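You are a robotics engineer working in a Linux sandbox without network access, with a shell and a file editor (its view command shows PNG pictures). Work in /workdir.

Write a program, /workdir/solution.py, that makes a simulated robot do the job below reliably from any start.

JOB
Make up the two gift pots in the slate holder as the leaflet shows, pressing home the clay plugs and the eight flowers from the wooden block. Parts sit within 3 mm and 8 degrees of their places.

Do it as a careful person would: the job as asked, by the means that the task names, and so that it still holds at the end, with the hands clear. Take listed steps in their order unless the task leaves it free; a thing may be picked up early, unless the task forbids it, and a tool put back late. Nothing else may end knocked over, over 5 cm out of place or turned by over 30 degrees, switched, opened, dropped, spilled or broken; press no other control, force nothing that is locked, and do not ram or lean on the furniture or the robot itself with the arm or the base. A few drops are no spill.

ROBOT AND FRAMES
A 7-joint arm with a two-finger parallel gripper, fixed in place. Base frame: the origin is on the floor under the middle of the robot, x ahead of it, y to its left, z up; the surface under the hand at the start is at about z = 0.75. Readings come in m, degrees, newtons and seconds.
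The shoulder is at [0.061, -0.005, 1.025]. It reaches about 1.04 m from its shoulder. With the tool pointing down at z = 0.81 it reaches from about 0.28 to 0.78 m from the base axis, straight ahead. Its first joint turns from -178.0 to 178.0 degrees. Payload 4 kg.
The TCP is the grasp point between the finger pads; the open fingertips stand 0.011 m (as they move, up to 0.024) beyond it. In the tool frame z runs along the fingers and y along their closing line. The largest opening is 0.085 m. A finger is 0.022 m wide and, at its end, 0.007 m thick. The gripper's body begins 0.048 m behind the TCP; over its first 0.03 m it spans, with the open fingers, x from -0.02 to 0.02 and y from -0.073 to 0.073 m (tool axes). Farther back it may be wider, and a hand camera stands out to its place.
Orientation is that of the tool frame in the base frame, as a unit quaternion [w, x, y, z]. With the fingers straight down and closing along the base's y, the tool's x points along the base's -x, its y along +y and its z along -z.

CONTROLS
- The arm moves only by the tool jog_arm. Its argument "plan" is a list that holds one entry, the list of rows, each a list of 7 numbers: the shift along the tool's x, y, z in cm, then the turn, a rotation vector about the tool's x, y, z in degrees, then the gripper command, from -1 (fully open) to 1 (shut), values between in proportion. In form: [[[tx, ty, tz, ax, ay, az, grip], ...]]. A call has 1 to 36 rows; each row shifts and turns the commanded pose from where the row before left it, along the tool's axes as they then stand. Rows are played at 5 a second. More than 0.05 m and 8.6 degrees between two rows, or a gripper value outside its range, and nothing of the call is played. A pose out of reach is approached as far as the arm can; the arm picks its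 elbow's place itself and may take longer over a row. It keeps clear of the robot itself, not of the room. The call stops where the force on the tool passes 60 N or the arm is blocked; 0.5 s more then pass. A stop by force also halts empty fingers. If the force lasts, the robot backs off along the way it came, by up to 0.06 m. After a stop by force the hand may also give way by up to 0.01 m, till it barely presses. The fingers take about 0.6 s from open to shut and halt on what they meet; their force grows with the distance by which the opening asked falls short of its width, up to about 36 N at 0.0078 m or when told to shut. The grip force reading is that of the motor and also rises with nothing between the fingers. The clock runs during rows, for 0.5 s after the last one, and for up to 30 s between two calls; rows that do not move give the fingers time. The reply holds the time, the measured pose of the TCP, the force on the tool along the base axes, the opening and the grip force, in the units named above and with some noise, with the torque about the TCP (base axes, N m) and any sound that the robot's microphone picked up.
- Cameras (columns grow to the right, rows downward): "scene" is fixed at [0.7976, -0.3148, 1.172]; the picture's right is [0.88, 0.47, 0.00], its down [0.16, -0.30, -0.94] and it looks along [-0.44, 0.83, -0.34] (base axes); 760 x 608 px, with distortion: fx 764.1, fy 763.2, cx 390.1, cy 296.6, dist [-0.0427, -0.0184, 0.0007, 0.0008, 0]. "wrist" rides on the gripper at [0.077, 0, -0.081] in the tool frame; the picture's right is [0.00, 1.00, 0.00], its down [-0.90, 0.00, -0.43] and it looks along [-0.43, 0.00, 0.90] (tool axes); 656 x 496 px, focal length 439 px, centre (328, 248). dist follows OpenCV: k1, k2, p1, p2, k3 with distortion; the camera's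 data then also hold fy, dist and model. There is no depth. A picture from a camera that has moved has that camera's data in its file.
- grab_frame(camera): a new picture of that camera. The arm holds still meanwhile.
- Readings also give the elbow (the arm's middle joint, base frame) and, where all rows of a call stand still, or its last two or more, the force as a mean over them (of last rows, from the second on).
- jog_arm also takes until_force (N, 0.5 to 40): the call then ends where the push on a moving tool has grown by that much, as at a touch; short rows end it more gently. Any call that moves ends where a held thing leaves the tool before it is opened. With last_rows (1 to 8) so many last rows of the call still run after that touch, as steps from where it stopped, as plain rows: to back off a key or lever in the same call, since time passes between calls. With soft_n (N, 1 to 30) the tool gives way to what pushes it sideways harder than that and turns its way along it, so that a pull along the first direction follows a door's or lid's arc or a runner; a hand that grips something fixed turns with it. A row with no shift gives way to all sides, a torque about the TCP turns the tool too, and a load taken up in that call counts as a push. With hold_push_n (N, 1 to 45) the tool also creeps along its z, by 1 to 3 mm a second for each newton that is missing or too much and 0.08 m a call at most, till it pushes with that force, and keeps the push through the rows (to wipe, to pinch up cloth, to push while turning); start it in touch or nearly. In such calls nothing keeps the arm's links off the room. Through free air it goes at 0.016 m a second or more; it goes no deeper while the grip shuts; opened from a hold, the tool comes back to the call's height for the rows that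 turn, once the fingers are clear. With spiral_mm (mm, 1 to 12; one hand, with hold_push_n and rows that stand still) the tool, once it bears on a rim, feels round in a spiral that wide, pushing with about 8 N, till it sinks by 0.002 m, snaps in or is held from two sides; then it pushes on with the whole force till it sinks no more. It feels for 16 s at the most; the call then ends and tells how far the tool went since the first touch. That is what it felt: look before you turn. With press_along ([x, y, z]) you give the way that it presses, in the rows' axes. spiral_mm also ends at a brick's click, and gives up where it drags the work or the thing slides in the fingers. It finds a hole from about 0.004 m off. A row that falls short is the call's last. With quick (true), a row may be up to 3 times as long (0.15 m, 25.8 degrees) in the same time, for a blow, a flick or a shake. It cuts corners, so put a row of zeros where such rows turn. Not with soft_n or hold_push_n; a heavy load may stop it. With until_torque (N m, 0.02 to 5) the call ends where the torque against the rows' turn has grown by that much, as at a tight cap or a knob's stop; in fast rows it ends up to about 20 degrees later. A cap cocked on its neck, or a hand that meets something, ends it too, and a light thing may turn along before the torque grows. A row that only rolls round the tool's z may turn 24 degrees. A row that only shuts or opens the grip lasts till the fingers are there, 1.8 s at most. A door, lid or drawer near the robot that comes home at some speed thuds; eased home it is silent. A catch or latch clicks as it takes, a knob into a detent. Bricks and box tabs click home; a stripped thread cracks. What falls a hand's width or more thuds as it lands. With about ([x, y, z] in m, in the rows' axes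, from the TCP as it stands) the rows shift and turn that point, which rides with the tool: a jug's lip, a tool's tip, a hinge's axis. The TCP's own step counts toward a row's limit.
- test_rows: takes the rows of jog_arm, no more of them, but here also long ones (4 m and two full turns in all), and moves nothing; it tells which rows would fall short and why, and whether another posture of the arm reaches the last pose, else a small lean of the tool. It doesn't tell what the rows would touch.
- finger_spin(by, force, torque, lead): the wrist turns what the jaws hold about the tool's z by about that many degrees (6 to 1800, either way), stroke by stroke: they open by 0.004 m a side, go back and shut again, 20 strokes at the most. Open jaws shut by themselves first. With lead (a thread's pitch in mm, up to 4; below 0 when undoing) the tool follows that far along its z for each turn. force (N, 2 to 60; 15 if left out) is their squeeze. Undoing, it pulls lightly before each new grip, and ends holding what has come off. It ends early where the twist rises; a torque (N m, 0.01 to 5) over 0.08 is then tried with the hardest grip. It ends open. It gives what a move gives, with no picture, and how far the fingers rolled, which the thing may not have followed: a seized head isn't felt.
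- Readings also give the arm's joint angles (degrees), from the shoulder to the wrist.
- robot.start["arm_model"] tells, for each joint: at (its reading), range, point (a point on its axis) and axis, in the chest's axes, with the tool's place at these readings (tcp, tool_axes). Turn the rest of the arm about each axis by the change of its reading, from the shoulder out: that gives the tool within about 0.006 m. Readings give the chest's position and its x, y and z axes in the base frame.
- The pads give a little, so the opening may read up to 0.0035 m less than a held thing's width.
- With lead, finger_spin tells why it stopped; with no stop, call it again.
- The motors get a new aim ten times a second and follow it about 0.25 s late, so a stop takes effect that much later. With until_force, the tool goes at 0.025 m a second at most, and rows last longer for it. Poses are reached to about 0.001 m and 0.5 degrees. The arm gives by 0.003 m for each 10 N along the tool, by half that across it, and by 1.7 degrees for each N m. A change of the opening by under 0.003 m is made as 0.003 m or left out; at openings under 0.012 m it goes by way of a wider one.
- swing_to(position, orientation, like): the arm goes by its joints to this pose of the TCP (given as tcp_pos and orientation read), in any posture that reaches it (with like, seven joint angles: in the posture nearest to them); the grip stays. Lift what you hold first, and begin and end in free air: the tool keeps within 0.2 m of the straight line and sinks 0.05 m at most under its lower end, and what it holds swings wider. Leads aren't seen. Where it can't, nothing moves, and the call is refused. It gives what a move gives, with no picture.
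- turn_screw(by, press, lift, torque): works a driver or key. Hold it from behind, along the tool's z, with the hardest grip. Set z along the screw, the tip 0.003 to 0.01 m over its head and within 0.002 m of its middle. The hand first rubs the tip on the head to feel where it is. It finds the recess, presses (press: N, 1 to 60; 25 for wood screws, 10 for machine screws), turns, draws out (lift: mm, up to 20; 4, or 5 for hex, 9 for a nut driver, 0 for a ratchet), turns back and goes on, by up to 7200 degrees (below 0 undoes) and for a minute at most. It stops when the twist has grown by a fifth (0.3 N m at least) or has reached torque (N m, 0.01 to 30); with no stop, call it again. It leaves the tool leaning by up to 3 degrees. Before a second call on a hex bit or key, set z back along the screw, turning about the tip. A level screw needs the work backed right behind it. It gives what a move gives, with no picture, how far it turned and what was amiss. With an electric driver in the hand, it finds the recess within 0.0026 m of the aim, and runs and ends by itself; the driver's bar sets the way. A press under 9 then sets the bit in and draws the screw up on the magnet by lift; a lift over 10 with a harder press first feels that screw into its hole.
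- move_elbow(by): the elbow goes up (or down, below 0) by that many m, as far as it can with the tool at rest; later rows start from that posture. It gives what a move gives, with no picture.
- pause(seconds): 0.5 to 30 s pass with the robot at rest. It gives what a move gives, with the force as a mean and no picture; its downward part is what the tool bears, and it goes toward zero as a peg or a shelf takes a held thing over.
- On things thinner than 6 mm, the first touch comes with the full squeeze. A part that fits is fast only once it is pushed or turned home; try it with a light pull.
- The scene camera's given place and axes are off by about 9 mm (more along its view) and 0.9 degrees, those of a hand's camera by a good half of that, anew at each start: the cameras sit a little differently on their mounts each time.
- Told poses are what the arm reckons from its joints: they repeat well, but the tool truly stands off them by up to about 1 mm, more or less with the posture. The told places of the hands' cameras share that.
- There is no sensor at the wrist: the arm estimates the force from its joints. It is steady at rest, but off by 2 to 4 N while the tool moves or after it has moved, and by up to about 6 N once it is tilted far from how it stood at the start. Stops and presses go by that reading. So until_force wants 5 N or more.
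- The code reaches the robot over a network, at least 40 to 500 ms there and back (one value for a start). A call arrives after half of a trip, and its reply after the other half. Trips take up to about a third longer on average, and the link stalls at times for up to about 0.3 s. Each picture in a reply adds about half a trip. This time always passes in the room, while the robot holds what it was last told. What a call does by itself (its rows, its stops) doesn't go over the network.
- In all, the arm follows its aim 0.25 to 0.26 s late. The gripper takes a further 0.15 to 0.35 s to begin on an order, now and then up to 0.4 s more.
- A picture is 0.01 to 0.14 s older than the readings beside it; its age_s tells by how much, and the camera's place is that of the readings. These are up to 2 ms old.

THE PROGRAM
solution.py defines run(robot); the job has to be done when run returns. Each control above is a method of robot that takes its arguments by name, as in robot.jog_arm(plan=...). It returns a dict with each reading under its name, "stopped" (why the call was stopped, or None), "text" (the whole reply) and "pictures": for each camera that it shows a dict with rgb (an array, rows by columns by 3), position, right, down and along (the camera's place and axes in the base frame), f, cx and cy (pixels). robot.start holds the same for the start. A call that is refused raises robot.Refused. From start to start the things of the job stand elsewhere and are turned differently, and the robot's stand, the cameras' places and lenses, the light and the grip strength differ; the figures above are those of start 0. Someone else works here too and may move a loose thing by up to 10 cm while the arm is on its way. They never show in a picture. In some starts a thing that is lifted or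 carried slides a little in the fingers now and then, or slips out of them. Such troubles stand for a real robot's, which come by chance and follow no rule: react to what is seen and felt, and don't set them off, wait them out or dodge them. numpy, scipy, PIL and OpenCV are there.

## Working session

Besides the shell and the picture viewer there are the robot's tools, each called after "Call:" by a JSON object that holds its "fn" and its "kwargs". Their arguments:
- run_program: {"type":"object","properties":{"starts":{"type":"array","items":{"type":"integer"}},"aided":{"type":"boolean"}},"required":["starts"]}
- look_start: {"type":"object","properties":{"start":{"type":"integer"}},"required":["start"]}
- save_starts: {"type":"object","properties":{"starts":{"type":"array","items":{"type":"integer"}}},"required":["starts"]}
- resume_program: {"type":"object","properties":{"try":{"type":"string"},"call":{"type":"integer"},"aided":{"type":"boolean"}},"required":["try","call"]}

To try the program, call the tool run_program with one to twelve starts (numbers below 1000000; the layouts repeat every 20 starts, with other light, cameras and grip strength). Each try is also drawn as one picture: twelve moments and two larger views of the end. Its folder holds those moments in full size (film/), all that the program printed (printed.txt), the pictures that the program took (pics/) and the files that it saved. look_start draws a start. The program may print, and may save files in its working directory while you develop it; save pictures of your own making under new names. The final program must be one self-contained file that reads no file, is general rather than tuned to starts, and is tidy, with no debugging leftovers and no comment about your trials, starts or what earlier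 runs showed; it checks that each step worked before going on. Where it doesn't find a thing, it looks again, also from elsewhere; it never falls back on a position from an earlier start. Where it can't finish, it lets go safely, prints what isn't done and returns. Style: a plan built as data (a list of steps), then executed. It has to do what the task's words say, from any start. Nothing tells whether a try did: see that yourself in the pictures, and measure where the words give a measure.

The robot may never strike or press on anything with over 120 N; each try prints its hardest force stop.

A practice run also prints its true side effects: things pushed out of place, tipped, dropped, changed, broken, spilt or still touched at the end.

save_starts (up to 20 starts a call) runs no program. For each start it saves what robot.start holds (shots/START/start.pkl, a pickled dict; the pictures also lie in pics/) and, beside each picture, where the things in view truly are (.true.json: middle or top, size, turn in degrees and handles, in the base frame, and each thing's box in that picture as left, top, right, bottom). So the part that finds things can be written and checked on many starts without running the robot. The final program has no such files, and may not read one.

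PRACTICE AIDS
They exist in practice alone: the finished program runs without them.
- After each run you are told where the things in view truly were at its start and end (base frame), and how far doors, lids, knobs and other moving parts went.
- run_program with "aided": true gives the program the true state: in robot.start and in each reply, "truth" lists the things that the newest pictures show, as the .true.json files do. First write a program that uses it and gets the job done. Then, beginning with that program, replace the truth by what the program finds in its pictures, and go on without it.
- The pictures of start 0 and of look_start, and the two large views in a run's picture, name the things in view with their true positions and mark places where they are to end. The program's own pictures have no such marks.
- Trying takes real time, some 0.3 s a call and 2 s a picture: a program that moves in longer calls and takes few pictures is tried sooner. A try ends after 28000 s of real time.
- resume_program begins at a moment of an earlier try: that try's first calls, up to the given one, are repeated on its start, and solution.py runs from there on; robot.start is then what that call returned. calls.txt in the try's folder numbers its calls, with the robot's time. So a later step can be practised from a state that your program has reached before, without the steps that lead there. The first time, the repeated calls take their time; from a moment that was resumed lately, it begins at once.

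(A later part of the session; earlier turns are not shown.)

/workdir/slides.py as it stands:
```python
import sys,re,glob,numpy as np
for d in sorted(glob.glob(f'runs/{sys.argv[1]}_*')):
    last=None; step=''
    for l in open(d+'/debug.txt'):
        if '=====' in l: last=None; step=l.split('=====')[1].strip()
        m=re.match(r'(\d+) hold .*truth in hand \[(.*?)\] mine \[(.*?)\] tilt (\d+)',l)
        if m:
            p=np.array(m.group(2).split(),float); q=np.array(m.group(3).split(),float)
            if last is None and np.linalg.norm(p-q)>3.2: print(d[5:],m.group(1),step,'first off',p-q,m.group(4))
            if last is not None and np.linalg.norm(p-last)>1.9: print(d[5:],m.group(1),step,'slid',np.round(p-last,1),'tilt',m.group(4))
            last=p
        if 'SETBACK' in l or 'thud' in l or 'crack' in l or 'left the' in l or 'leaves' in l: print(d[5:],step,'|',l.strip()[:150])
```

Call:
{"fn": "run_program", "kwargs": {"starts": [68,69,70,71,72,74,75,76,77,78,79,80], "aided": true}}

```text
start 68: the program ran to its end; ended at 545 s after 300 calls; force stops 0; side effects: none; picture: runs/019_start68/film.png
truly, at the start (base frame, m): slate pot holder middle [0.448, 0.384, 0.774], turned -36.0 degrees; white gift pot middle [0.446, 0.564, 0.786], turned -28.0 degrees; blue gift pot middle [0.242, 0.373, 0.786], turned -72.0 degrees; green clay plug middle [0.262, 0.517, 0.788], turned 156.0 degrees; wired bunny tail middle [0.51, 0.184, 0.801], turned -45.0 degrees; wired bunny tail middle [0.588, 0.177, 0.801], turned -45.0 degrees; wired bunny tail middle [0.58, 0.255, 0.801], turned -45.0 degrees; wired cotton boll middle [0.657, 0.247, 0.815], turned -45.0 degrees; brown clay plug middle [0.086, 0.559, 0.788], turned 136.0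 degrees; wired statice sprig middle [0.552, 0.141, 0.798], turned -45.0 degrees; wired statice sprig middle [0.544, 0.219, 0.798], turned -45.0 degrees; wired statice sprig middle [0.623, 0.212, 0.798], turned -45.0 degrees; wired straw flower middle [0.614, 0.289, 0.814], turned -45.0 degrees; grey project board middle [0.407, 0.392, 0.754], turned -45.0 degrees; flower block middle [0.583, 0.216, 0.771], turned -45.0 degrees
truly, at the end (base frame, m): slate pot holder middle [0.448, 0.384, 0.774], turned -36.0 degrees; white gift pot middle [0.404, 0.415, 0.796], turned -60.0 degrees; blue gift pot middle [0.489, 0.354, 0.796], turned -92.0 degrees; green clay plug middle [0.404, 0.415, 0.802], turned 84.0 degrees; wired bunny tail middle [0.419, 0.414, 0.854], turned -80.0 degrees; wired bunny tail middle [0.396, 0.403, 0.854], turned -8.0 degrees; wired bunny tail middle [0.398, 0.429, 0.854], turned 40.0 degrees; wired cotton boll middle [0.404, 0.415, 0.869], turned 9.0 degrees; brown clay plug middle [0.489, 0.354, 0.802], turned 84.0 degrees; wired statice sprig middle [0.483, 0.368, 0.851], turned 42.0 degrees; wired statice sprig middle [0.504, 0.352, 0.851], turned -79.0 degrees; wired statice sprig middle [0.48, 0.342, 0.851], turned -8.0 degrees; wired straw flower middle [0.489, 0.354, 0.868], turned -20.0 degrees; grey project board middle [0.407, 0.392, 0.754], turned -45.0 degrees; flower block middle [0.583, 0.216, 0.771], turned -45.0 degrees; gift pot pair leaflet middle [0.647, 0.576, 0.883], turned -45.0 degrees
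Both gift pots are made up.

start 69: the program ran to its end; ended at 509 s after 304 calls; force stops 0; side effects: none; picture: runs/019_start69/film.png
truly, at the start (base frame, m): slate pot holder middle [0.255, 0.55, 0.774], turned -45.0 degrees; white gift pot middle [0.026, 0.618, 0.786], turned -4.0 degrees; blue gift pot middle [0.187, 0.738, 0.786], turned 38.0 degrees; green clay plug middle [0.109, 0.498, 0.788], turned -42.0 degrees; wired bunny tail middle [0.329, 0.313, 0.801], turned -45.0 degrees; wired bunny tail middle [0.407, 0.306, 0.801], turned -45.0 degrees; wired bunny tail middle [0.4, 0.383, 0.801], turned -45.0 degrees; wired cotton boll middle [0.477, 0.375, 0.815], turned -45.0 degrees; brown clay plug middle [0.214, 0.445, 0.788], turned 65.0 degrees; wired statice sprig middle [0.371, 0.27, 0.798], turned -45.0 degrees; wired statice sprig middle [0.364, 0.348, 0.798], turned -45.0 degrees; wired statice sprig middle [0.442, 0.341, 0.798], turned -45.0 degrees; wired straw flower middle [0.433, 0.418, 0.814], turned -45.0 degrees; flower block middle [0.403, 0.344, 0.771], turned -45.0 degrees; grey project board middle [0.226, 0.522, 0.754], turned -45.0 degrees
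truly, at the end (base frame, m): slate pot holder middle [0.255, 0.55, 0.774], turned -45.0 degrees; white gift pot middle [0.218, 0.587, 0.796], turned -26.0 degrees; blue gift pot middle [0.292, 0.514, 0.796], turned 23.0 degrees; green clay plug middle [0.218, 0.587, 0.802], turned -47.0 degrees; wired bunny tail middle [0.233, 0.583, 0.854], turned -125.0 degrees; wired bunny tail middle [0.207, 0.577, 0.854], turned -46.0 degrees; wired bunny tail middle [0.215, 0.602, 0.854], turned 32.0 degrees; wired cotton boll middle [0.177, 0.462, 0.765], turned 42.0 degrees; brown clay plug middle [0.292, 0.514, 0.802], turned 76.0 degrees; wired statice sprig middle [0.288, 0.528, 0.851], turned 38.0 degrees; wired statice sprig middle [0.306, 0.51, 0.851], turned -126.0 degrees; wired statice sprig middle [0.281, 0.503, 0.851], turned -20.0 degrees; wired straw flower middle [0.433, 0.419, 0.814], turned -45.0 degrees; grey project board middle [0.226, 0.522, 0.754], turned -45.0 degrees; gift pot pair leaflet middle [0.47, 0.682, 0.883], turned -45.0 degrees; flower block middle [0.403, 0.345, 0.771], turned -45.0 degrees
cotton boll into the green plug, middle: the cotton boll does not go in
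cotton boll into the green plug, middle: the cotton boll does not go in
cotton boll into the green plug, middle: the cotton boll does not go in
Not done: cotton boll into the green plug, middle; straw flower into the brown plug, middle

start 70: the program ran to its end; ended at 479 s after 311 calls; force stops 0; side effects: none; picture: runs/019_start70/film.png
truly, at the start (base frame, m): slate pot holder middle [0.236, 0.546, 0.774], turned 40.0 degrees; white gift pot middle [0.008, 0.685, 0.786], turned -174.0 degrees; blue gift pot middle [0.404, 0.653, 0.786], turned 7.0 degrees; green clay plug middle [0.31, 0.439, 0.788], turned 112.0 degrees; wired bunny tail middle [0.431, 0.341, 0.801], turned -41.0 degrees; wired bunny tail middle [0.509, 0.339, 0.801], turned -41.0 degrees; wired bunny tail middle [0.497, 0.416, 0.801], turned -41.0 degrees; wired cotton boll middle [0.574, 0.413, 0.815], turned -41.0 degrees; brown clay plug middle [0.413, 0.432, 0.788], turned 127.0 degrees; wired statice sprig middle [0.476, 0.302, 0.798], turned -41.0 degrees; wired statice sprig middle [0.463, 0.379, 0.798], turned -41.0 degrees; wired statice sprig middle [0.542, 0.377, 0.798], turned -41.0 degrees; wired straw flower middle [0.529, 0.453, 0.814], turned -41.0 degrees; flower block middle [0.502, 0.378, 0.771], turned -41.0 degrees; grey project board middle [0.315, 0.543, 0.754], turned -41.0 degrees
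truly, at the end (base frame, m): slate pot holder middle [0.236, 0.546, 0.774], turned 40.0 degrees; white gift pot middle [0.198, 0.511, 0.796], turned -178.0 degrees; blue gift pot middle [0.277, 0.578, 0.796], turned 17.0 degrees; green clay plug middle [0.198, 0.511, 0.802], turned 160.0 degrees; wired bunny tail middle [0.203, 0.525, 0.854], turned -15.0 degrees; wired bunny tail middle [0.207, 0.5, 0.854], turned 42.0 degrees; wired bunny tail middle [0.183, 0.509, 0.854], turned 104.0 degrees; wired cotton boll middle [0.198, 0.511, 0.869], turned -16.0 degrees; brown clay plug middle [0.277, 0.578, 0.802], turned 161.0 degrees; wired statice sprig middle [0.262, 0.575, 0.851], turned 105.0 degrees; wired statice sprig middle [0.282, 0.593, 0.851], turned -32.0 degrees; wired statice sprig middle [0.287, 0.567, 0.851], turned 60.0 degrees; wired straw flower middle [0.277, 0.578, 0.868], turned -14.0 degrees; grey project board middle [0.315, 0.543, 0.754], turned -41.0 degrees; flower block middle [0.503, 0.377, 0.771], turned -41.0 degrees; gift pot pair leaflet middle [0.541, 0.753, 0.883], turned -45.0 degrees
Both gift pots are made up.

start 71: the program ran to its end; ended at 478 s after 309 calls; force stops 0; side effects: none; picture: runs/019_start71/film.png
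truly, at the start (base frame, m): slate pot holder middle [0.405, 0.437, 0.774], turned 90.0 degrees; white gift pot middle [0.246, 0.306, 0.786], turned 150.0 degrees; blue gift pot middle [0.188, 0.694, 0.786], turned -86.0 degrees; green clay plug middle [0.087, 0.655, 0.788], turned 14.0 degrees; wired bunny tail middle [0.429, 0.195, 0.801], turned -45.0 degrees; wired bunny tail middle [0.507, 0.188, 0.801], turned -45.0 degrees; wired bunny tail middle [0.5, 0.266, 0.801], turned -45.0 degrees; wired cotton boll middle [0.576, 0.259, 0.815], turned -45.0 degrees; brown clay plug middle [-0.004, 0.511, 0.788], turned 30.0 degrees; wired statice sprig middle [0.472, 0.153, 0.798], turned -45.0 degrees; wired statice sprig middle [0.464, 0.231, 0.798], turned -45.0 degrees; wired statice sprig middle [0.542, 0.224, 0.798], turned -45.0 degrees; wired straw flower middle [0.533, 0.301, 0.814], turned -45.0 degrees; grey project board middle [0.325, 0.403, 0.754], turned -45.0 degrees; flower block middle [0.503, 0.227, 0.771], turned -45.0 degrees; gift pot pair leaflet middle [0.576, 0.576, 0.883], turned -45.0 degrees
truly, at the end (base frame, m): slate pot holder middle [0.405, 0.438, 0.774], turned 90.0 degrees; white gift pot middle [0.406, 0.386, 0.796], turned 134.0 degrees; blue gift pot middle [0.406, 0.491, 0.796], turned -118.0 degrees; green clay plug middle [0.406, 0.386, 0.802], turned -31.0 degrees; wired bunny tail middle [0.421, 0.386, 0.854], turned -74.0 degrees; wired bunny tail middle [0.398, 0.373, 0.854], turned -3.0 degrees; wired bunny tail middle [0.399, 0.399, 0.854], turned 31.0 degrees; wired cotton boll middle [0.406, 0.386, 0.869], turned -28.0 degrees; brown clay plug middle [0.406, 0.491, 0.802], turned -30.0 degrees; wired statice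 sprig middle [0.398, 0.504, 0.851], turned 51.0 degrees; wired statice sprig middle [0.421, 0.491, 0.851], turned -69.0 degrees; wired statice sprig middle [0.398, 0.478, 0.851], turned -5.0 degrees; wired straw flower middle [0.406, 0.491, 0.868], turned 33.0 degrees; grey project board middle [0.325, 0.403, 0.754], turned -45.0 degrees; gift pot pair leaflet middle [0.576, 0.576, 0.883], turned -45.0 degrees; flower block middle [0.503, 0.227, 0.771], turned -45.0 degrees
Both gift pots are made up.

start 72: the program ran to its end; ended at 519 s after 325 calls; force stops 0; side effects: none; picture: runs/019_start72/film.png
truly, at the start (base frame, m): slate pot holder middle [0.37, 0.398, 0.774], turned -34.0 degrees; white gift pot middle [0.03, 0.657, 0.776], turned -154.0 degrees; blue gift pot middle [0.277, 0.703, 0.786], turned -94.0 degrees; green clay plug middle [0.125, 0.387, 0.788], turned -130.0 degrees; wired bunny tail middle [0.445, 0.195, 0.801], turned -45.0 degrees; wired bunny tail middle [0.523, 0.189, 0.801], turned -45.0 degrees; wired bunny tail middle [0.515, 0.266, 0.801], turned -45.0 degrees; wired cotton boll middle [0.592, 0.259, 0.815], turned -45.0 degrees; brown clay plug middle [0.176, 0.543, 0.788], turned -82.0 degrees; wired statice sprig middle [0.487, 0.153, 0.798], turned -45.0 degrees; wired statice sprig middle [0.48, 0.231, 0.798], turned -45.0 degrees; wired statice sprig middle [0.558, 0.224, 0.798], turned -45.0 degrees; wired straw flower middle [0.549, 0.301, 0.814], turned -45.0 degrees; grey project board middle [0.34, 0.403, 0.754], turned -45.0 degrees; flower block middle [0.518, 0.228, 0.771], turned -45.0 degrees; gift pot pair leaflet middle [0.566, 0.581, 0.883], turned -45.0 degrees
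truly, at the end (base frame, m): slate pot holder middle [0.37, 0.398, 0.774], turned -34.0 degrees; white gift pot middle [0.327, 0.426, 0.796], turned 79.0 degrees; blue gift pot middle [0.415, 0.369, 0.796], turned -118.0 degrees; green clay plug middle [0.327, 0.426, 0.802], turned -153.0 degrees; wired bunny tail middle [0.342, 0.426, 0.854], turned -76.0 degrees; wired bunny tail middle [0.318, 0.414, 0.854], turned 13.0 degrees; wired bunny tail middle [0.32, 0.44, 0.854], turned 44.0 degrees; wired cotton boll middle [0.327, 0.426, 0.869], turned -3.0 degrees; brown clay plug middle [0.415, 0.369, 0.802], turned -157.0 degrees; wired statice sprig middle [0.409, 0.383, 0.851], turned 42.0 degrees; wired statice sprig middle [0.43, 0.368, 0.851], turned -71.0 degrees; wired statice sprig middle [0.406, 0.358, 0.851], turned -11.0 degrees; wired straw flower middle [0.415, 0.369, 0.868], turned -17.0 degrees; grey project board middle [0.34, 0.403, 0.754], turned -45.0 degrees; flower block middle [0.518, 0.228, 0.771], turned -45.0 degrees; gift pot pair leaflet middle [0.566, 0.581, 0.883], turned -45.0 degrees
Both gift pots are made up.

start 74: the program ran to its end; ended at 572 s after 305 calls; force stops 0; side effects: none; picture: runs/019_start74/film.png
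truly, at the start (base frame, m): slate pot holder middle [0.494, 0.302, 0.774], turned -115.0 degrees; white gift pot middle [0.348, 0.34, 0.786], turned -102.0 degrees; blue gift pot middle [0.332, 0.677, 0.786], turned -70.0 degrees; green clay plug middle [0.112, 0.488, 0.788], turned -142.0 degrees; wired bunny tail middle [0.538, 0.166, 0.801], turned -43.0 degrees; wired bunny tail middle [0.616, 0.162, 0.801], turned -43.0 degrees; wired bunny tail middle [0.607, 0.239, 0.801], turned -43.0 degrees; wired cotton boll middle [0.683, 0.234, 0.815], turned -43.0 degrees; brown clay plug middle [0.161, 0.559, 0.788], turned -9.0 degrees; wired statice sprig middle [0.582, 0.125, 0.798], turned -43.0 degrees; wired statice sprig middle [0.572, 0.203, 0.798], turned -43.0 degrees; wired statice sprig middle [0.65, 0.198, 0.798], turned -43.0 degrees; wired straw flower middle [0.64, 0.275, 0.814], turned -43.0 degrees; flower block middle [0.611, 0.2, 0.771], turned -43.0 degrees
truly, at the end (base frame, m): slate pot holder middle [0.495, 0.302, 0.774], turned -115.0 degrees; white gift pot middle [0.518, 0.349, 0.796], turned -101.0 degrees; blue gift pot middle [0.473, 0.256, 0.796], turned -94.0 degrees; green clay plug middle [0.518, 0.349, 0.802], turned 122.0 degrees; wired bunny tail middle [0.519, 0.334, 0.854], turned -148.0 degrees; wired bunny tail middle [0.505, 0.356, 0.854], turned -100.0 degrees; wired bunny tail middle [0.531, 0.356, 0.854], turned -29.0 degrees; wired cotton boll middle [0.518, 0.349, 0.869], turned -25.0 degrees; brown clay plug middle [0.473, 0.256, 0.802], turned 6.0 degrees; wired statice sprig middle [0.459, 0.262, 0.851], turned 42.0 degrees; wired statice sprig middle [0.485, 0.265, 0.851], turned -36.0 degrees; wired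 statice sprig middle [0.475, 0.241, 0.851], turned 35.0 degrees; wired straw flower middle [0.473, 0.256, 0.868], turned -37.0 degrees; grey project board middle [0.429, 0.372, 0.754], turned -43.0 degrees; flower block middle [0.611, 0.201, 0.771], turned -43.0 degrees; gift pot pair leaflet middle [0.647, 0.576, 0.883], turned -45.0 degrees
Both gift pots are made up.

start 75: the program ran to its end; ended at 495 s after 307 calls; force stops 0; side effects: none; picture: runs/019_start75/film.png
truly, at the start (base frame, m): slate pot holder middle [0.454, -0.075, 0.774], turned -151.0 degrees; white gift pot middle [0.526, 0.393, 0.776], turned 111.0 degrees; blue gift pot middle [0.334, 0.171, 0.786], turned 172.0 degrees; green clay plug middle [0.432, 0.081, 0.788], turned -178.0 degrees; wired bunny tail middle [0.39, -0.231, 0.801], turned -90.0 degrees; wired bunny tail middle [0.44, -0.291, 0.801], turned -90.0 degrees; wired bunny tail middle [0.49, -0.231, 0.801], turned -90.0 degrees; wired cotton boll middle [0.539, -0.29, 0.815], turned -90.0 degrees; brown clay plug middle [0.612, 0.145, 0.788], turned 178.0 degrees; wired statice sprig middle [0.39, -0.291, 0.798], turned -90.0 degrees; wired statice sprig middle [0.44, -0.23, 0.798], turned -90.0 degrees; wired statice sprig middle [0.49, -0.29, 0.798], turned -90.0 degrees; wired straw flower middle [0.539, -0.23, 0.814], turned -90.0 degrees; grey project board middle [0.465, -0.01, 0.754], turned -90.0 degrees; statice sprig middle [0.591, 0.449, 0.793], turned 180.0 degrees; seed head middle [0.606, 0.446, 0.794], turned 180.0 degrees
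truly, at the end (base frame, m): slate pot holder middle [0.454, -0.075, 0.774], turned -151.0 degrees; white gift pot middle [0.5, -0.05, 0.796], turned 36.0 degrees; blue gift pot middle [0.407, -0.099, 0.796], turned 125.0 degrees; green clay plug middle [0.5, -0.05, 0.802], turned -154.0 degrees; wired bunny tail middle [0.494, -0.036, 0.854], turned -18.0 degrees; wired bunny tail middle [0.515, -0.051, 0.854], turned -31.0 degrees; wired bunny tail middle [0.492, -0.062, 0.854], turned 175.0 degrees; wired cotton boll middle [0.5, -0.05, 0.869], turned -68.0 degrees; brown clay plug middle [0.407, -0.099, 0.802], turned 90.0 degrees; wired statice sprig middle [0.4, -0.086, 0.851], turned 51.0 degrees; wired statice sprig middle [0.422, -0.099, 0.851], turned -67.0 degrees; wired statice sprig middle [0.4, -0.112, 0.851], turned -6.0 degrees; wired straw flower middle [0.407, -0.099, 0.868], turned -64.0 degrees; grey project board middle [0.465, -0.01, 0.754], turned -90.0 degrees; flower block middle [0.465, -0.26, 0.771], turned -90.0 degrees; gift pot pair leaflet middle [0.757, -0.043, 0.883], turned -91.0 degrees
Both gift pots are made up.

start 76: the program ran to its end; ended at 543 s after 334 calls; force stops 0; side effects: none; picture: runs/019_start76/film.png
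truly, at the start (base frame, m): slate pot holder middle [0.313, 0.464, 0.774], turned -42.0 degrees; white gift pot middle [0.308, 0.616, 0.786], turned -47.0 degrees; blue gift pot middle [0.062, 0.703, 0.786], turned -88.0 degrees; green clay plug middle [0.266, 0.375, 0.788], turned -137.0 degrees; wired bunny tail middle [0.4, 0.231, 0.801], turned -42.0 degrees; wired bunny tail middle [0.478, 0.228, 0.801], turned -42.0 degrees; wired bunny tail middle [0.467, 0.305, 0.801], turned -42.0 degrees; wired cotton boll middle [0.545, 0.301, 0.815], turned -42.0 degrees; brown clay plug middle [0.126, 0.45, 0.788], turned -96.0 degrees; wired statice sprig middle [0.444, 0.191, 0.798], turned -42.0 degrees; wired statice sprig middle [0.433, 0.268, 0.798], turned -42.0 degrees; wired statice sprig middle [0.511, 0.265, 0.798], turned -42.0 degrees; wired straw flower middle [0.498, 0.342, 0.814], turned -42.0 degrees; flower block middle [0.472, 0.266, 0.771], turned -42.0 degrees; grey project board middle [0.286, 0.434, 0.754], turned -42.0 degrees; gift pot pair leaflet middle [0.554, 0.594, 0.883], turned -44.0 degrees
truly, at the end (base frame, m): slate pot holder middle [0.313, 0.464, 0.774], turned -42.0 degrees; white gift pot middle [0.274, 0.5, 0.796], turned -49.0 degrees; blue gift pot middle [0.351, 0.43, 0.796], turned -108.0 degrees; green clay plug middle [0.274, 0.5, 0.802], turned -161.0 degrees; wired bunny tail middle [0.289, 0.497, 0.854], turned -98.0 degrees; wired bunny tail middle [0.264, 0.489, 0.854], turned 24.0 degrees; wired bunny tail middle [0.27, 0.514, 0.854], turned 36.0 degrees; wired cotton boll middle [0.274, 0.5, 0.869], turned 34.0 degrees; brown clay plug middle [0.351, 0.43, 0.802], turned -162.0 degrees; wired statice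 sprig middle [0.346, 0.444, 0.851], turned 40.0 degrees; wired statice sprig middle [0.365, 0.426, 0.851], turned -81.0 degrees; wired statice sprig middle [0.341, 0.418, 0.851], turned -18.0 degrees; wired straw flower middle [0.351, 0.43, 0.868], turned -21.0 degrees; grey project board middle [0.287, 0.434, 0.754], turned -42.0 degrees; gift pot pair leaflet middle [0.554, 0.594, 0.883], turned -44.0 degrees; flower block middle [0.472, 0.266, 0.771], turned -42.0 degrees
straw flower into the brown plug, middle: the straw flower does not go in
Both gift pots are made up.

start 77: the program ran to its end; ended at 477 s after 302 calls; force stops 0; side effects: none; picture: runs/019_start77/film.png
truly, at the start (base frame, m): slate pot holder middle [0.19, 0.515, 0.774], turned 31.0 degrees; white gift pot middle [0.324, 0.632, 0.786], turned 96.0 degrees; blue gift pot middle [0.22, 0.749, 0.786], turned 36.0 degrees; green clay plug middle [0.213, 0.362, 0.788], turned -126.0 degrees; wired bunny tail middle [0.39, 0.3, 0.801], turned -43.0 degrees; wired bunny tail middle [0.468, 0.296, 0.801], turned -43.0 degrees; wired bunny tail middle [0.458, 0.373, 0.801], turned -43.0 degrees; wired cotton boll middle [0.535, 0.368, 0.815], turned -43.0 degrees; brown clay plug middle [-0.018, 0.69, 0.788], turned 19.0 degrees; wired statice sprig middle [0.434, 0.259, 0.798], turned -43.0 degrees; wired statice sprig middle [0.424, 0.337, 0.798], turned -43.0 degrees; wired statice sprig middle [0.502, 0.332, 0.798], turned -43.0 degrees; wired straw flower middle [0.491, 0.409, 0.814], turned -43.0 degrees; grey project board middle [0.279, 0.504, 0.754], turned -43.0 degrees
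truly, at the end (base frame, m): slate pot holder middle [0.19, 0.515, 0.774], turned 31.0 degrees; white gift pot middle [0.146, 0.489, 0.796], turned 111.0 degrees; blue gift pot middle [0.234, 0.544, 0.796], turned 38.0 degrees; green clay plug middle [0.146, 0.489, 0.802], turned -89.0 degrees; wired bunny tail middle [0.153, 0.503, 0.854], turned -27.0 degrees; wired bunny tail middle [0.153, 0.477, 0.854], turned 34.0 degrees; wired bunny tail middle [0.131, 0.489, 0.854], turned 93.0 degrees; wired cotton boll middle [0.146, 0.489, 0.869], turned -10.0 degrees; brown clay plug middle [0.234, 0.544, 0.802], turned 32.0 degrees; wired statice sprig middle [0.219, 0.543, 0.851], turned 95.0 degrees; wired statice sprig middle [0.241, 0.557, 0.851], turned -26.0 degrees; wired statice sprig middle [0.242, 0.531, 0.851], turned 51.0 degrees; wired straw flower middle [0.234, 0.544, 0.868], turned -10.0 degrees; grey project board middle [0.279, 0.504, 0.754], turned -43.0 degrees; flower block middle [0.463, 0.334, 0.771], turned -43.0 degrees
Both gift pots are made up.

start 78: the program ran to its end; ended at 288 s after 179 calls; force stops 0; side effects: none; picture: runs/019_start78/film.png
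truly, at the start (base frame, m): slate pot holder middle [0.237, 0.515, 0.774], turned -122.0 degrees; white gift pot middle [0.006, 0.483, 0.786], turned -145.0 degrees; blue gift pot middle [0.165, 0.667, 0.786], turned -50.0 degrees; green clay plug middle [0.397, 0.526, 0.788], turned -104.0 degrees; wired bunny tail middle [0.39, 0.243, 0.801], turned -41.0 degrees; wired bunny tail middle [0.468, 0.241, 0.801], turned -41.0 degrees; wired bunny tail middle [0.456, 0.319, 0.801], turned -41.0 degrees; wired cotton boll middle [0.532, 0.316, 0.815], turned -41.0 degrees; brown clay plug middle [0.248, 0.372, 0.788], turned 17.0 degrees; wired statice sprig middle [0.435, 0.204, 0.798], turned -41.0 degrees; wired statice sprig middle [0.423, 0.281, 0.798], turned -41.0 degrees; wired statice sprig middle [0.501, 0.279, 0.798], turned -41.0 degrees; wired straw flower middle [0.486, 0.356, 0.814], turned -41.0 degrees; flower block middle [0.461, 0.28, 0.771], turned -41.0 degrees; grey project board middle [0.273, 0.444, 0.754], turned -41.0 degrees
truly, at the end (base frame, m): slate pot holder middle [0.237, 0.516, 0.774], turned -122.0 degrees; white gift pot middle [0.265, 0.56, 0.796], turned -162.0 degrees; blue gift pot middle [0.21, 0.473, 0.796], turned -54.0 degrees; green clay plug middle [0.265, 0.56, 0.802], turned -124.0 degrees; wired bunny tail middle [0.39, 0.243, 0.801], turned -41.0 degrees; wired bunny tail middle [0.264, 0.545, 0.854], turned 30.0 degrees; wired bunny tail middle [0.111, 0.618, 0.763], turned -110.0 degrees; wired cotton boll middle [0.532, 0.317, 0.815], turned -41.0 degrees; brown clay plug middle [0.21, 0.473, 0.802], turned -3.0 degrees; wired statice sprig middle [0.435, 0.204, 0.798], turned -41.0 degrees; wired statice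 sprig middle [0.423, 0.281, 0.798], turned -41.0 degrees; wired statice sprig middle [0.5, 0.279, 0.798], turned -41.0 degrees; wired straw flower middle [0.487, 0.356, 0.814], turned -41.0 degrees; grey project board middle [0.273, 0.444, 0.754], turned -41.0 degrees; gift pot pair leaflet middle [0.505, 0.647, 0.883], turned -45.0 degrees; flower block middle [0.461, 0.28, 0.771], turned -41.0 degrees
bunny tail into the green plug, back left: the bunny tail does not go in
bunny tail into the green plug, back left: the bunny tail does not go in
bunny tail into the green plug, back left: the bunny tail does not go in
Not done: bunny tail into the green plug, back left; bunny tail into the green plug, back right; statice into the brown plug, front; statice into the brown plug, back left; statice into the brown plug, back right; cotton boll into the green plug, middle; straw flower into the brown plug, middle

start 79: the program ran to its end; ended at 461 s after 296 calls; force stops 0; side effects: none; picture: runs/019_start79/film.png
truly, at the start (base frame, m): slate pot holder middle [0.469, 0.04, 0.774], turned 81.0 degrees; white gift pot middle [0.453, 0.346, 0.786], turned 99.0 degrees; blue gift pot middle [0.35, 0.031, 0.786], turned -106.0 degrees; green clay plug middle [0.342, 0.12, 0.788], turned -136.0 degrees; wired bunny tail middle [0.395, -0.206, 0.801], turned -86.0 degrees; wired bunny tail middle [0.449, -0.263, 0.801], turned -86.0 degrees; wired bunny tail middle [0.495, -0.2, 0.801], turned -86.0 degrees; wired cotton boll middle [0.548, -0.256, 0.815], turned -86.0 degrees; brown clay plug middle [0.298, 0.266, 0.788], turned 165.0 degrees; wired statice sprig middle [0.399, -0.266, 0.798], turned -86.0 degrees; wired statice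 sprig middle [0.445, -0.203, 0.798], turned -86.0 degrees; wired statice sprig middle [0.499, -0.259, 0.798], turned -86.0 degrees; wired straw flower middle [0.544, -0.196, 0.814], turned -86.0 degrees; grey project board middle [0.456, 0.019, 0.754], turned -86.0 degrees; flower block middle [0.472, -0.231, 0.771], turned -86.0 degrees; gift pot pair leaflet middle [0.762, -0.06, 0.883], turned -90.0 degrees
truly, at the end (base frame, m): slate pot holder middle [0.469, 0.04, 0.774], turned 81.0 degrees; white gift pot middle [0.461, -0.011, 0.796], turned 61.0 degrees; blue gift pot middle [0.478, 0.091, 0.796], turned -114.0 degrees; green clay plug middle [0.461, -0.011, 0.802], turned -158.0 degrees; wired bunny tail middle [0.476, -0.013, 0.854], turned -79.0 degrees; wired bunny tail middle [0.452, -0.023, 0.854], turned 40.0 degrees; wired bunny tail middle [0.456, 0.003, 0.854], turned 42.0 degrees; wired cotton boll middle [0.461, -0.011, 0.869], turned -49.0 degrees; brown clay plug middle [0.478, 0.091, 0.802], turned 83.0 degrees; wired statice sprig middle [0.472, 0.105, 0.851], turned 56.0 degrees; wired statice sprig middle [0.493, 0.089, 0.851], turned -77.0 degrees; wired statice sprig middle [0.469, 0.079, 0.851], turned -5.0 degrees; wired straw flower middle [0.478, 0.091, 0.868], turned -65.0 degrees; grey project board middle [0.456, 0.019, 0.754], turned -86.0 degrees; flower block middle [0.472, -0.231, 0.771], turned -86.0 degrees; gift pot pair leaflet middle [0.762, -0.06, 0.883], turned -90.0 degrees
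Both gift pots are made up.

start 80: the program ran to its end; ended at 151 s after 59 calls; force stops 0; side effects: none; picture: runs/019_start80/film.png
truly, at the start (base frame, m): slate pot holder middle [0.554, 0.44, 0.774], turned -6.0 degrees; white gift pot middle [0.122, 0.634, 0.776], turned -173.0 degrees; blue gift pot middle [0.254, 0.657, 0.786], turned 122.0 degrees; green clay plug middle [0.288, 0.454, 0.788], turned -130.0 degrees; wired bunny tail middle [0.569, 0.208, 0.801], turned -44.0 degrees; wired bunny tail middle [0.647, 0.203, 0.801], turned -44.0 degrees; wired bunny tail middle [0.638, 0.281, 0.801], turned -44.0 degrees; wired cotton boll middle [0.715, 0.275, 0.815], turned -43.0 degrees; brown clay plug middle [0.305, 0.754, 0.788], turned 83.0 degrees; wired statice sprig middle [0.613, 0.167, 0.798], turned -44.0 degrees; wired statice sprig middle [0.603, 0.244, 0.798], turned -44.0 degrees; wired statice sprig middle [0.681, 0.239, 0.798], turned -44.0 degrees; wired straw flower middle [0.671, 0.316, 0.814], turned -44.0 degrees; flower block middle [0.642, 0.242, 0.771], turned -44.0 degrees; grey project board middle [0.461, 0.414, 0.754], turned -44.0 degrees
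truly, at the end (base frame, m): slate pot holder middle [0.554, 0.44, 0.774], turned -6.0 degrees; white gift pot middle [0.503, 0.444, 0.796], turned 47.0 degrees; blue gift pot middle [0.24, 0.587, 0.786], turned 122.0 degrees; green clay plug middle [0.288, 0.454, 0.788], turned -130.0 degrees; wired bunny tail middle [0.569, 0.208, 0.801], turned -44.0 degrees; wired bunny tail middle [0.647, 0.203, 0.801], turned -44.0 degrees; wired bunny tail middle [0.638, 0.281, 0.801], turned -44.0 degrees; wired cotton boll middle [0.715, 0.275, 0.815], turned -43.0 degrees; brown clay plug middle [0.305, 0.754, 0.788], turned 83.0 degrees; wired statice sprig middle [0.613, 0.167, 0.798], turned -44.0 degrees; wired statice sprig middle [0.604, 0.244, 0.798], turned -44.0 degrees; wired statice sprig middle [0.681, 0.239, 0.798], turned -44.0 degrees; wired straw flower middle [0.671, 0.316, 0.814], turned -44.0 degrees; grey project board middle [0.461, 0.414, 0.754], turned -44.0 degrees; gift pot pair leaflet middle [0.682, 0.612, 0.883], turned -45.0 degrees; flower block middle [0.642, 0.242, 0.771], turned -44.0 degrees
blue pot into the right socket: out of reach
blue pot into the right socket: out of reach
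blue pot into the right socket: out of reach
Not done: blue pot into the right socket; green plug into the white pot; press the green plug home; brown plug into the blue pot; press the brown plug home; bunny tail into the green plug, front; bunny tail into the green plug, back left; bunny tail into the green plug, back right; statice into the brown plug, front; statice into the brown plug, back left; statice into the brown plug, back right; cotton boll into the green plug, middle; straw flower into the brown plug, middle
```

```bash
cd /workdir; python3 end_check.py 019 | cut -c1-220; python3 slides.py 019 | cut -c1-170; sed -n '/===== blue pot/,$p' runs/019_start80/debug.txt | cut -c1-150 | head -30
```

```text
019_start68 whi 2.0 | blu 1.2 | gre 2.0 +0° | bro 1.2 +0° | bun 1.3 | bun 2.1 | bun 2.0 | sta 1.4 | sta 1.0 | sta 1.3 | cot 2.0 | str 1.2
019_start69 whi 0.3 | blu 0.8 | gre 0.3 -2° | bro 0.8 +1° | bun 1.0 | bun 0.3 | bun 1.0 | sta 0.4 | sta 0.7 | sta 0.3 | cot 131.4 Z-104 T84 | str 169.8 Z-54 T2
019_start70 whi 2.4 | blu 1.8 | gre 2.4 +0° | bro 1.8 +1° | bun 1.6 | bun 2.4 | bun 1.9 | sta 1.8 | sta 1.2 | sta 2.0 | cot 2.4 | str 1.8
019_start71 whi 1.0 | blu 1.4 | gre 1.0 -1° | bro 1.4 +0° | bun 1.0 | bun 1.5 | bun 0.5 | sta 1.4 | sta 1.1 | sta 1.1 | cot 1.0 | str 1.4
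019_start72 whi 1.1 | blu 1.9 | gre 1.1 +1° | bro 1.9 -3° | bun 0.8 | bun 0.1 | bun 0.6 | sta 2.0 | sta 1.9 | sta 2.5 | cot 1.1 | str 1.9
019_start74 whi 1.0 | blu 1.1 | gre 1.0 -3° | bro 1.1 +1° | bun 1.7 | bun 0.7 | bun 2.5 | sta 0.9 | sta 1.3 | sta 1.6 | cot 1.0 | str 1.1
019_start75 whi 0.6 | blu 1.9 | gre 0.6 -3° | bro 1.9 +1° | bun 1.9 | bun 0.7 | bun 1.1 | sta 1.7 | sta 1.3 | sta 2.1 | cot 0.6 | str 1.9
019_start76 whi 1.3 | blu 1.0 | gre 1.3 +1° | bro 1.0 +0° | bun 1.4 | bun 1.3 | bun 1.0 | sta 0.6 | sta 1.3 | sta 1.1 | cot 1.3 | str 1.0
019_start77 whi 1.0 | blu 2.3 | gre 1.0 +0° | bro 2.3 +1° | bun 1.6 | bun 1.7 | bun 1.2 | sta 2.1 | sta 2.3 | sta 1.6 | cot 1.0 | str 2.3
019_start78 whi 0.5 | blu 1.2 | gre 0.5 -2° | bro 1.2 -1° | bun 26.1 | bun 0.1 | bun 26.1 | sta 301.2 Z-53 T1 | sta 277.1 Z-53 T1 | sta 281.6 Z-53 T1 | cot 361.4 Z-54 T2 | str 300.8 Z-54 T2
019_start79 whi 0.4 | blu 0.9 | gre 0.4 +1° | bro 0.9 +2° | bun 0.8 | bun 0.6 | bun 0.6 | sta 1.1 | sta 0.4 | sta 1.5 | cot 0.4 | str 0.9
019_start80 whi 1.6 | blu 396.2 Z-10 | gre 214.5 Z-14 -4° | bro 438.7 Z-14 -31° | bun 203.0 Z-53 T1 | bun 209.7 Z-53 T1 | bun 227.8 Z-53 T1 | sta 175.6 Z-53 T1 | sta 197.3 Z-53 T1 | sta 199.7 Z-53 T1 | cot 272.6 Z-54 T1 
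019_start69 265 cotton boll into the green plug, middle slid [ 0.2 -3.3 -0.4] tilt 6
019_start69 cotton boll into the green plug, middle | 271 SETBACK the cotton boll does not go in
019_start69 274 cotton boll into the green plug, middle first off [-0.8 -8.  -5. ] 12
019_start69 cotton boll into the green plug, middle | 282 SETBACK the cotton boll does not go in
019_start69 285 cotton boll into the green plug, middle first off [ 0.5 -1.5 -5.2] 3
019_start69 287 cotton boll into the green plug, middle slid [ 0.2 -2.3  0.4] tilt 4
019_start69 cotton boll into the green plug, middle | 293 SETBACK the cotton boll does not go in
019_start69 297 clear the hand first off [ 0.7 -2.1 -4.5] 3
019_start71 37 blue pot into the right socket first off [ 3.   0.2 -2.4] 0
019_start72 33 white pot into the left socket slid [15.8 -0.3 10.6] tilt 0
019_start74 256 cotton boll into the green plug, middle first off [-2.7  0.8 -1.9] 2
019_start75 33 white pot into the left socket slid [16.1  0.   8.8] tilt 0
019_start75 240 statice into the brown plug, back right slid [-0.6  2.4 -1. ] tilt 6
019_start76 305 straw flower into the brown plug, middle slid [-0.1  3.1 -1.5] tilt 6
019_start76 straw flower into the brown plug, middle | 311 SETBACK the straw flower does not go in
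019_start76 314 straw flower into the brown plug, middle first off [-2.2  5.4 -3.7] 9
019_start78 108 bunny tail into the green plug, front first off [-2.1  0.4 -2.8] 1
019_start78 134 bunny tail into the green plug, back left first off [-3.2  0.5 -3.1] 1
019_start78 bunny tail into the green plug, back left | 146 SETBACK the bunny tail does not go in
019_start78 bunny tail into the green plug, back left | 157 SETBACK the bunny tail does not go in
019_start78 bunny tail into the green plug, back left | 168 SETBACK the bunny tail does not go in
019_start78 172 clear the hand first off [-0.2  0.3 -3.4] 6
019_start79 106 bunny tail into the green plug, front first off [ 2.5 -0.8 -2.2] 1
019_start79 110 bunny tail into the green plug, front slid [-0.9  2.3 -0.4] tilt 1
019_start80 33 white pot into the left socket slid [16.9 -0.8 10.9] tilt 0
019_start80 blue pot into the right socket | 46 SETBACK out of reach
019_start80 blue pot into the right socket | 47 SETBACK out of reach
019_start80 blue pot into the right socket | 48 SETBACK out of reach
39 ===== blue pot into the right socket
40   jog 111 [503.4 444.4 890.8] F [-1.1 0.3 0.3] w 85.2 g 0 J3 17.5 J7 2.3
40 choose [0.2557 0.6588 0.8105] roll 1.55 lean 0.000115 gap 0.057
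41   jog 115 [256.3 660.  879.9] F [-1.1 -1.1 -0.7] w 85.2 g 0.1 J3 10.8 J7 4.5
42   direct 0.92 searched 0.92
42 fit blue pot [0.2547 0.6567 0.7851] yaw -0.0 tilt 0.0 score 0.92 err [0.7 -0.3 -0.9] -2.01 0
43   jog 117 [254.8 656.8 860.7] F [0.1 0 1.3] w 85.2 g 0 J3 10.7 J7 4.8
44   jog 120 [254.5 656.9 810.1] F [-1.3 -0.1 0.8] w 85.2 g 0.1 J3 10.2 J7 5.4
45   jog 124 [254.5 657.  810.6] F [-1.4 -0.1 0.9] w 63.6 g 41.7 J3 10.2 J7 5.4
46   jog 125 [254.4 656.8 830.4] F [-1.2 -1.8 -2.7] w 63.6 g 40.4 J3 10.1 J7 5.2
46 SETBACK out of reach
47   jog 128 [255.6 657.  949.4] F [0 -2.6 -0.3] w 63.6 g 40.6 J3 9.7 J7 3.5
47 ===== blue pot into the right socket
47 SETBACK out of reach
48   jog 129 [255.7 657.2 949.9] F [-1.3 -2.3 -0.3] w 63.6 g 41 J3 9.7 J7 3.5
48 ===== blue pot into the right socket
48 SETBACK out of reach
49   jog 130 [255.7 657.2 950. ] F [-1.3 -2.3 -0.3] w 63.6 g 41.7 J3 9.7 J7 3.5
49 ===== clear the hand
50   jog 132 [255.7 657.3 950. ] F [-1.3 -2.3 -0.3] w 63.6 g 40.9 J3 9.7 J7 3.5
50 choose [0.2398 0.5871 0.8113] roll 2.08 lean 0.165 gap 0.0577
51   jog 134 [239.9 586.8 891.5] F [-1.2 -0.3 -0.5] w 63.6 g 41.2 J3 11.2 J7 7.4
52 fit blue pot [0.2402 0.5863 0.8661] yaw 0.1 tilt 0.1 score 0.789 err [0.2 -0.7 -0.9] -1.89 0
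52 hold blue pot [-0.6 -0.2 52] change [-0.4 -0 -0.3] 0.0759 truth in hand [0.2 -0 24.5] mine [-0.6 -0.1 25.2] tilt 0
53   jog 136 [239.7 587.2 876.4] F [-2.8 -0.9 -1.7] w 63.6 g 41.1 J3 11 J7 7.5
54   jog 141 [239.9 587.2 810.6] F [-1.2 -0.9 2.6] w 63.6 g 40.6 J3 9.9 J7 7.8 stopped in row 18: the force on the tool changed by as much as was ask
55   jog 143 [239.9 587.2 810.6] F [-1.4 -1 2.1] w 79.6 g 0 J3 9.9 J7 7.8
56   jog 145 [240.1 586.7 880.4] F [-0.3 0.2 0.5] w 79.6 g 0.1 J3 9.9 J7 6.9
57   jog 146 [240.1 586.7 880.3] F [-0.3 0.2 0.5] w 85.2 g 0 J3 9.9 J7 6.9
57 choose [0.5302 0.4147 1.0529] roll 3.59 lean 25 gap 0.213
```

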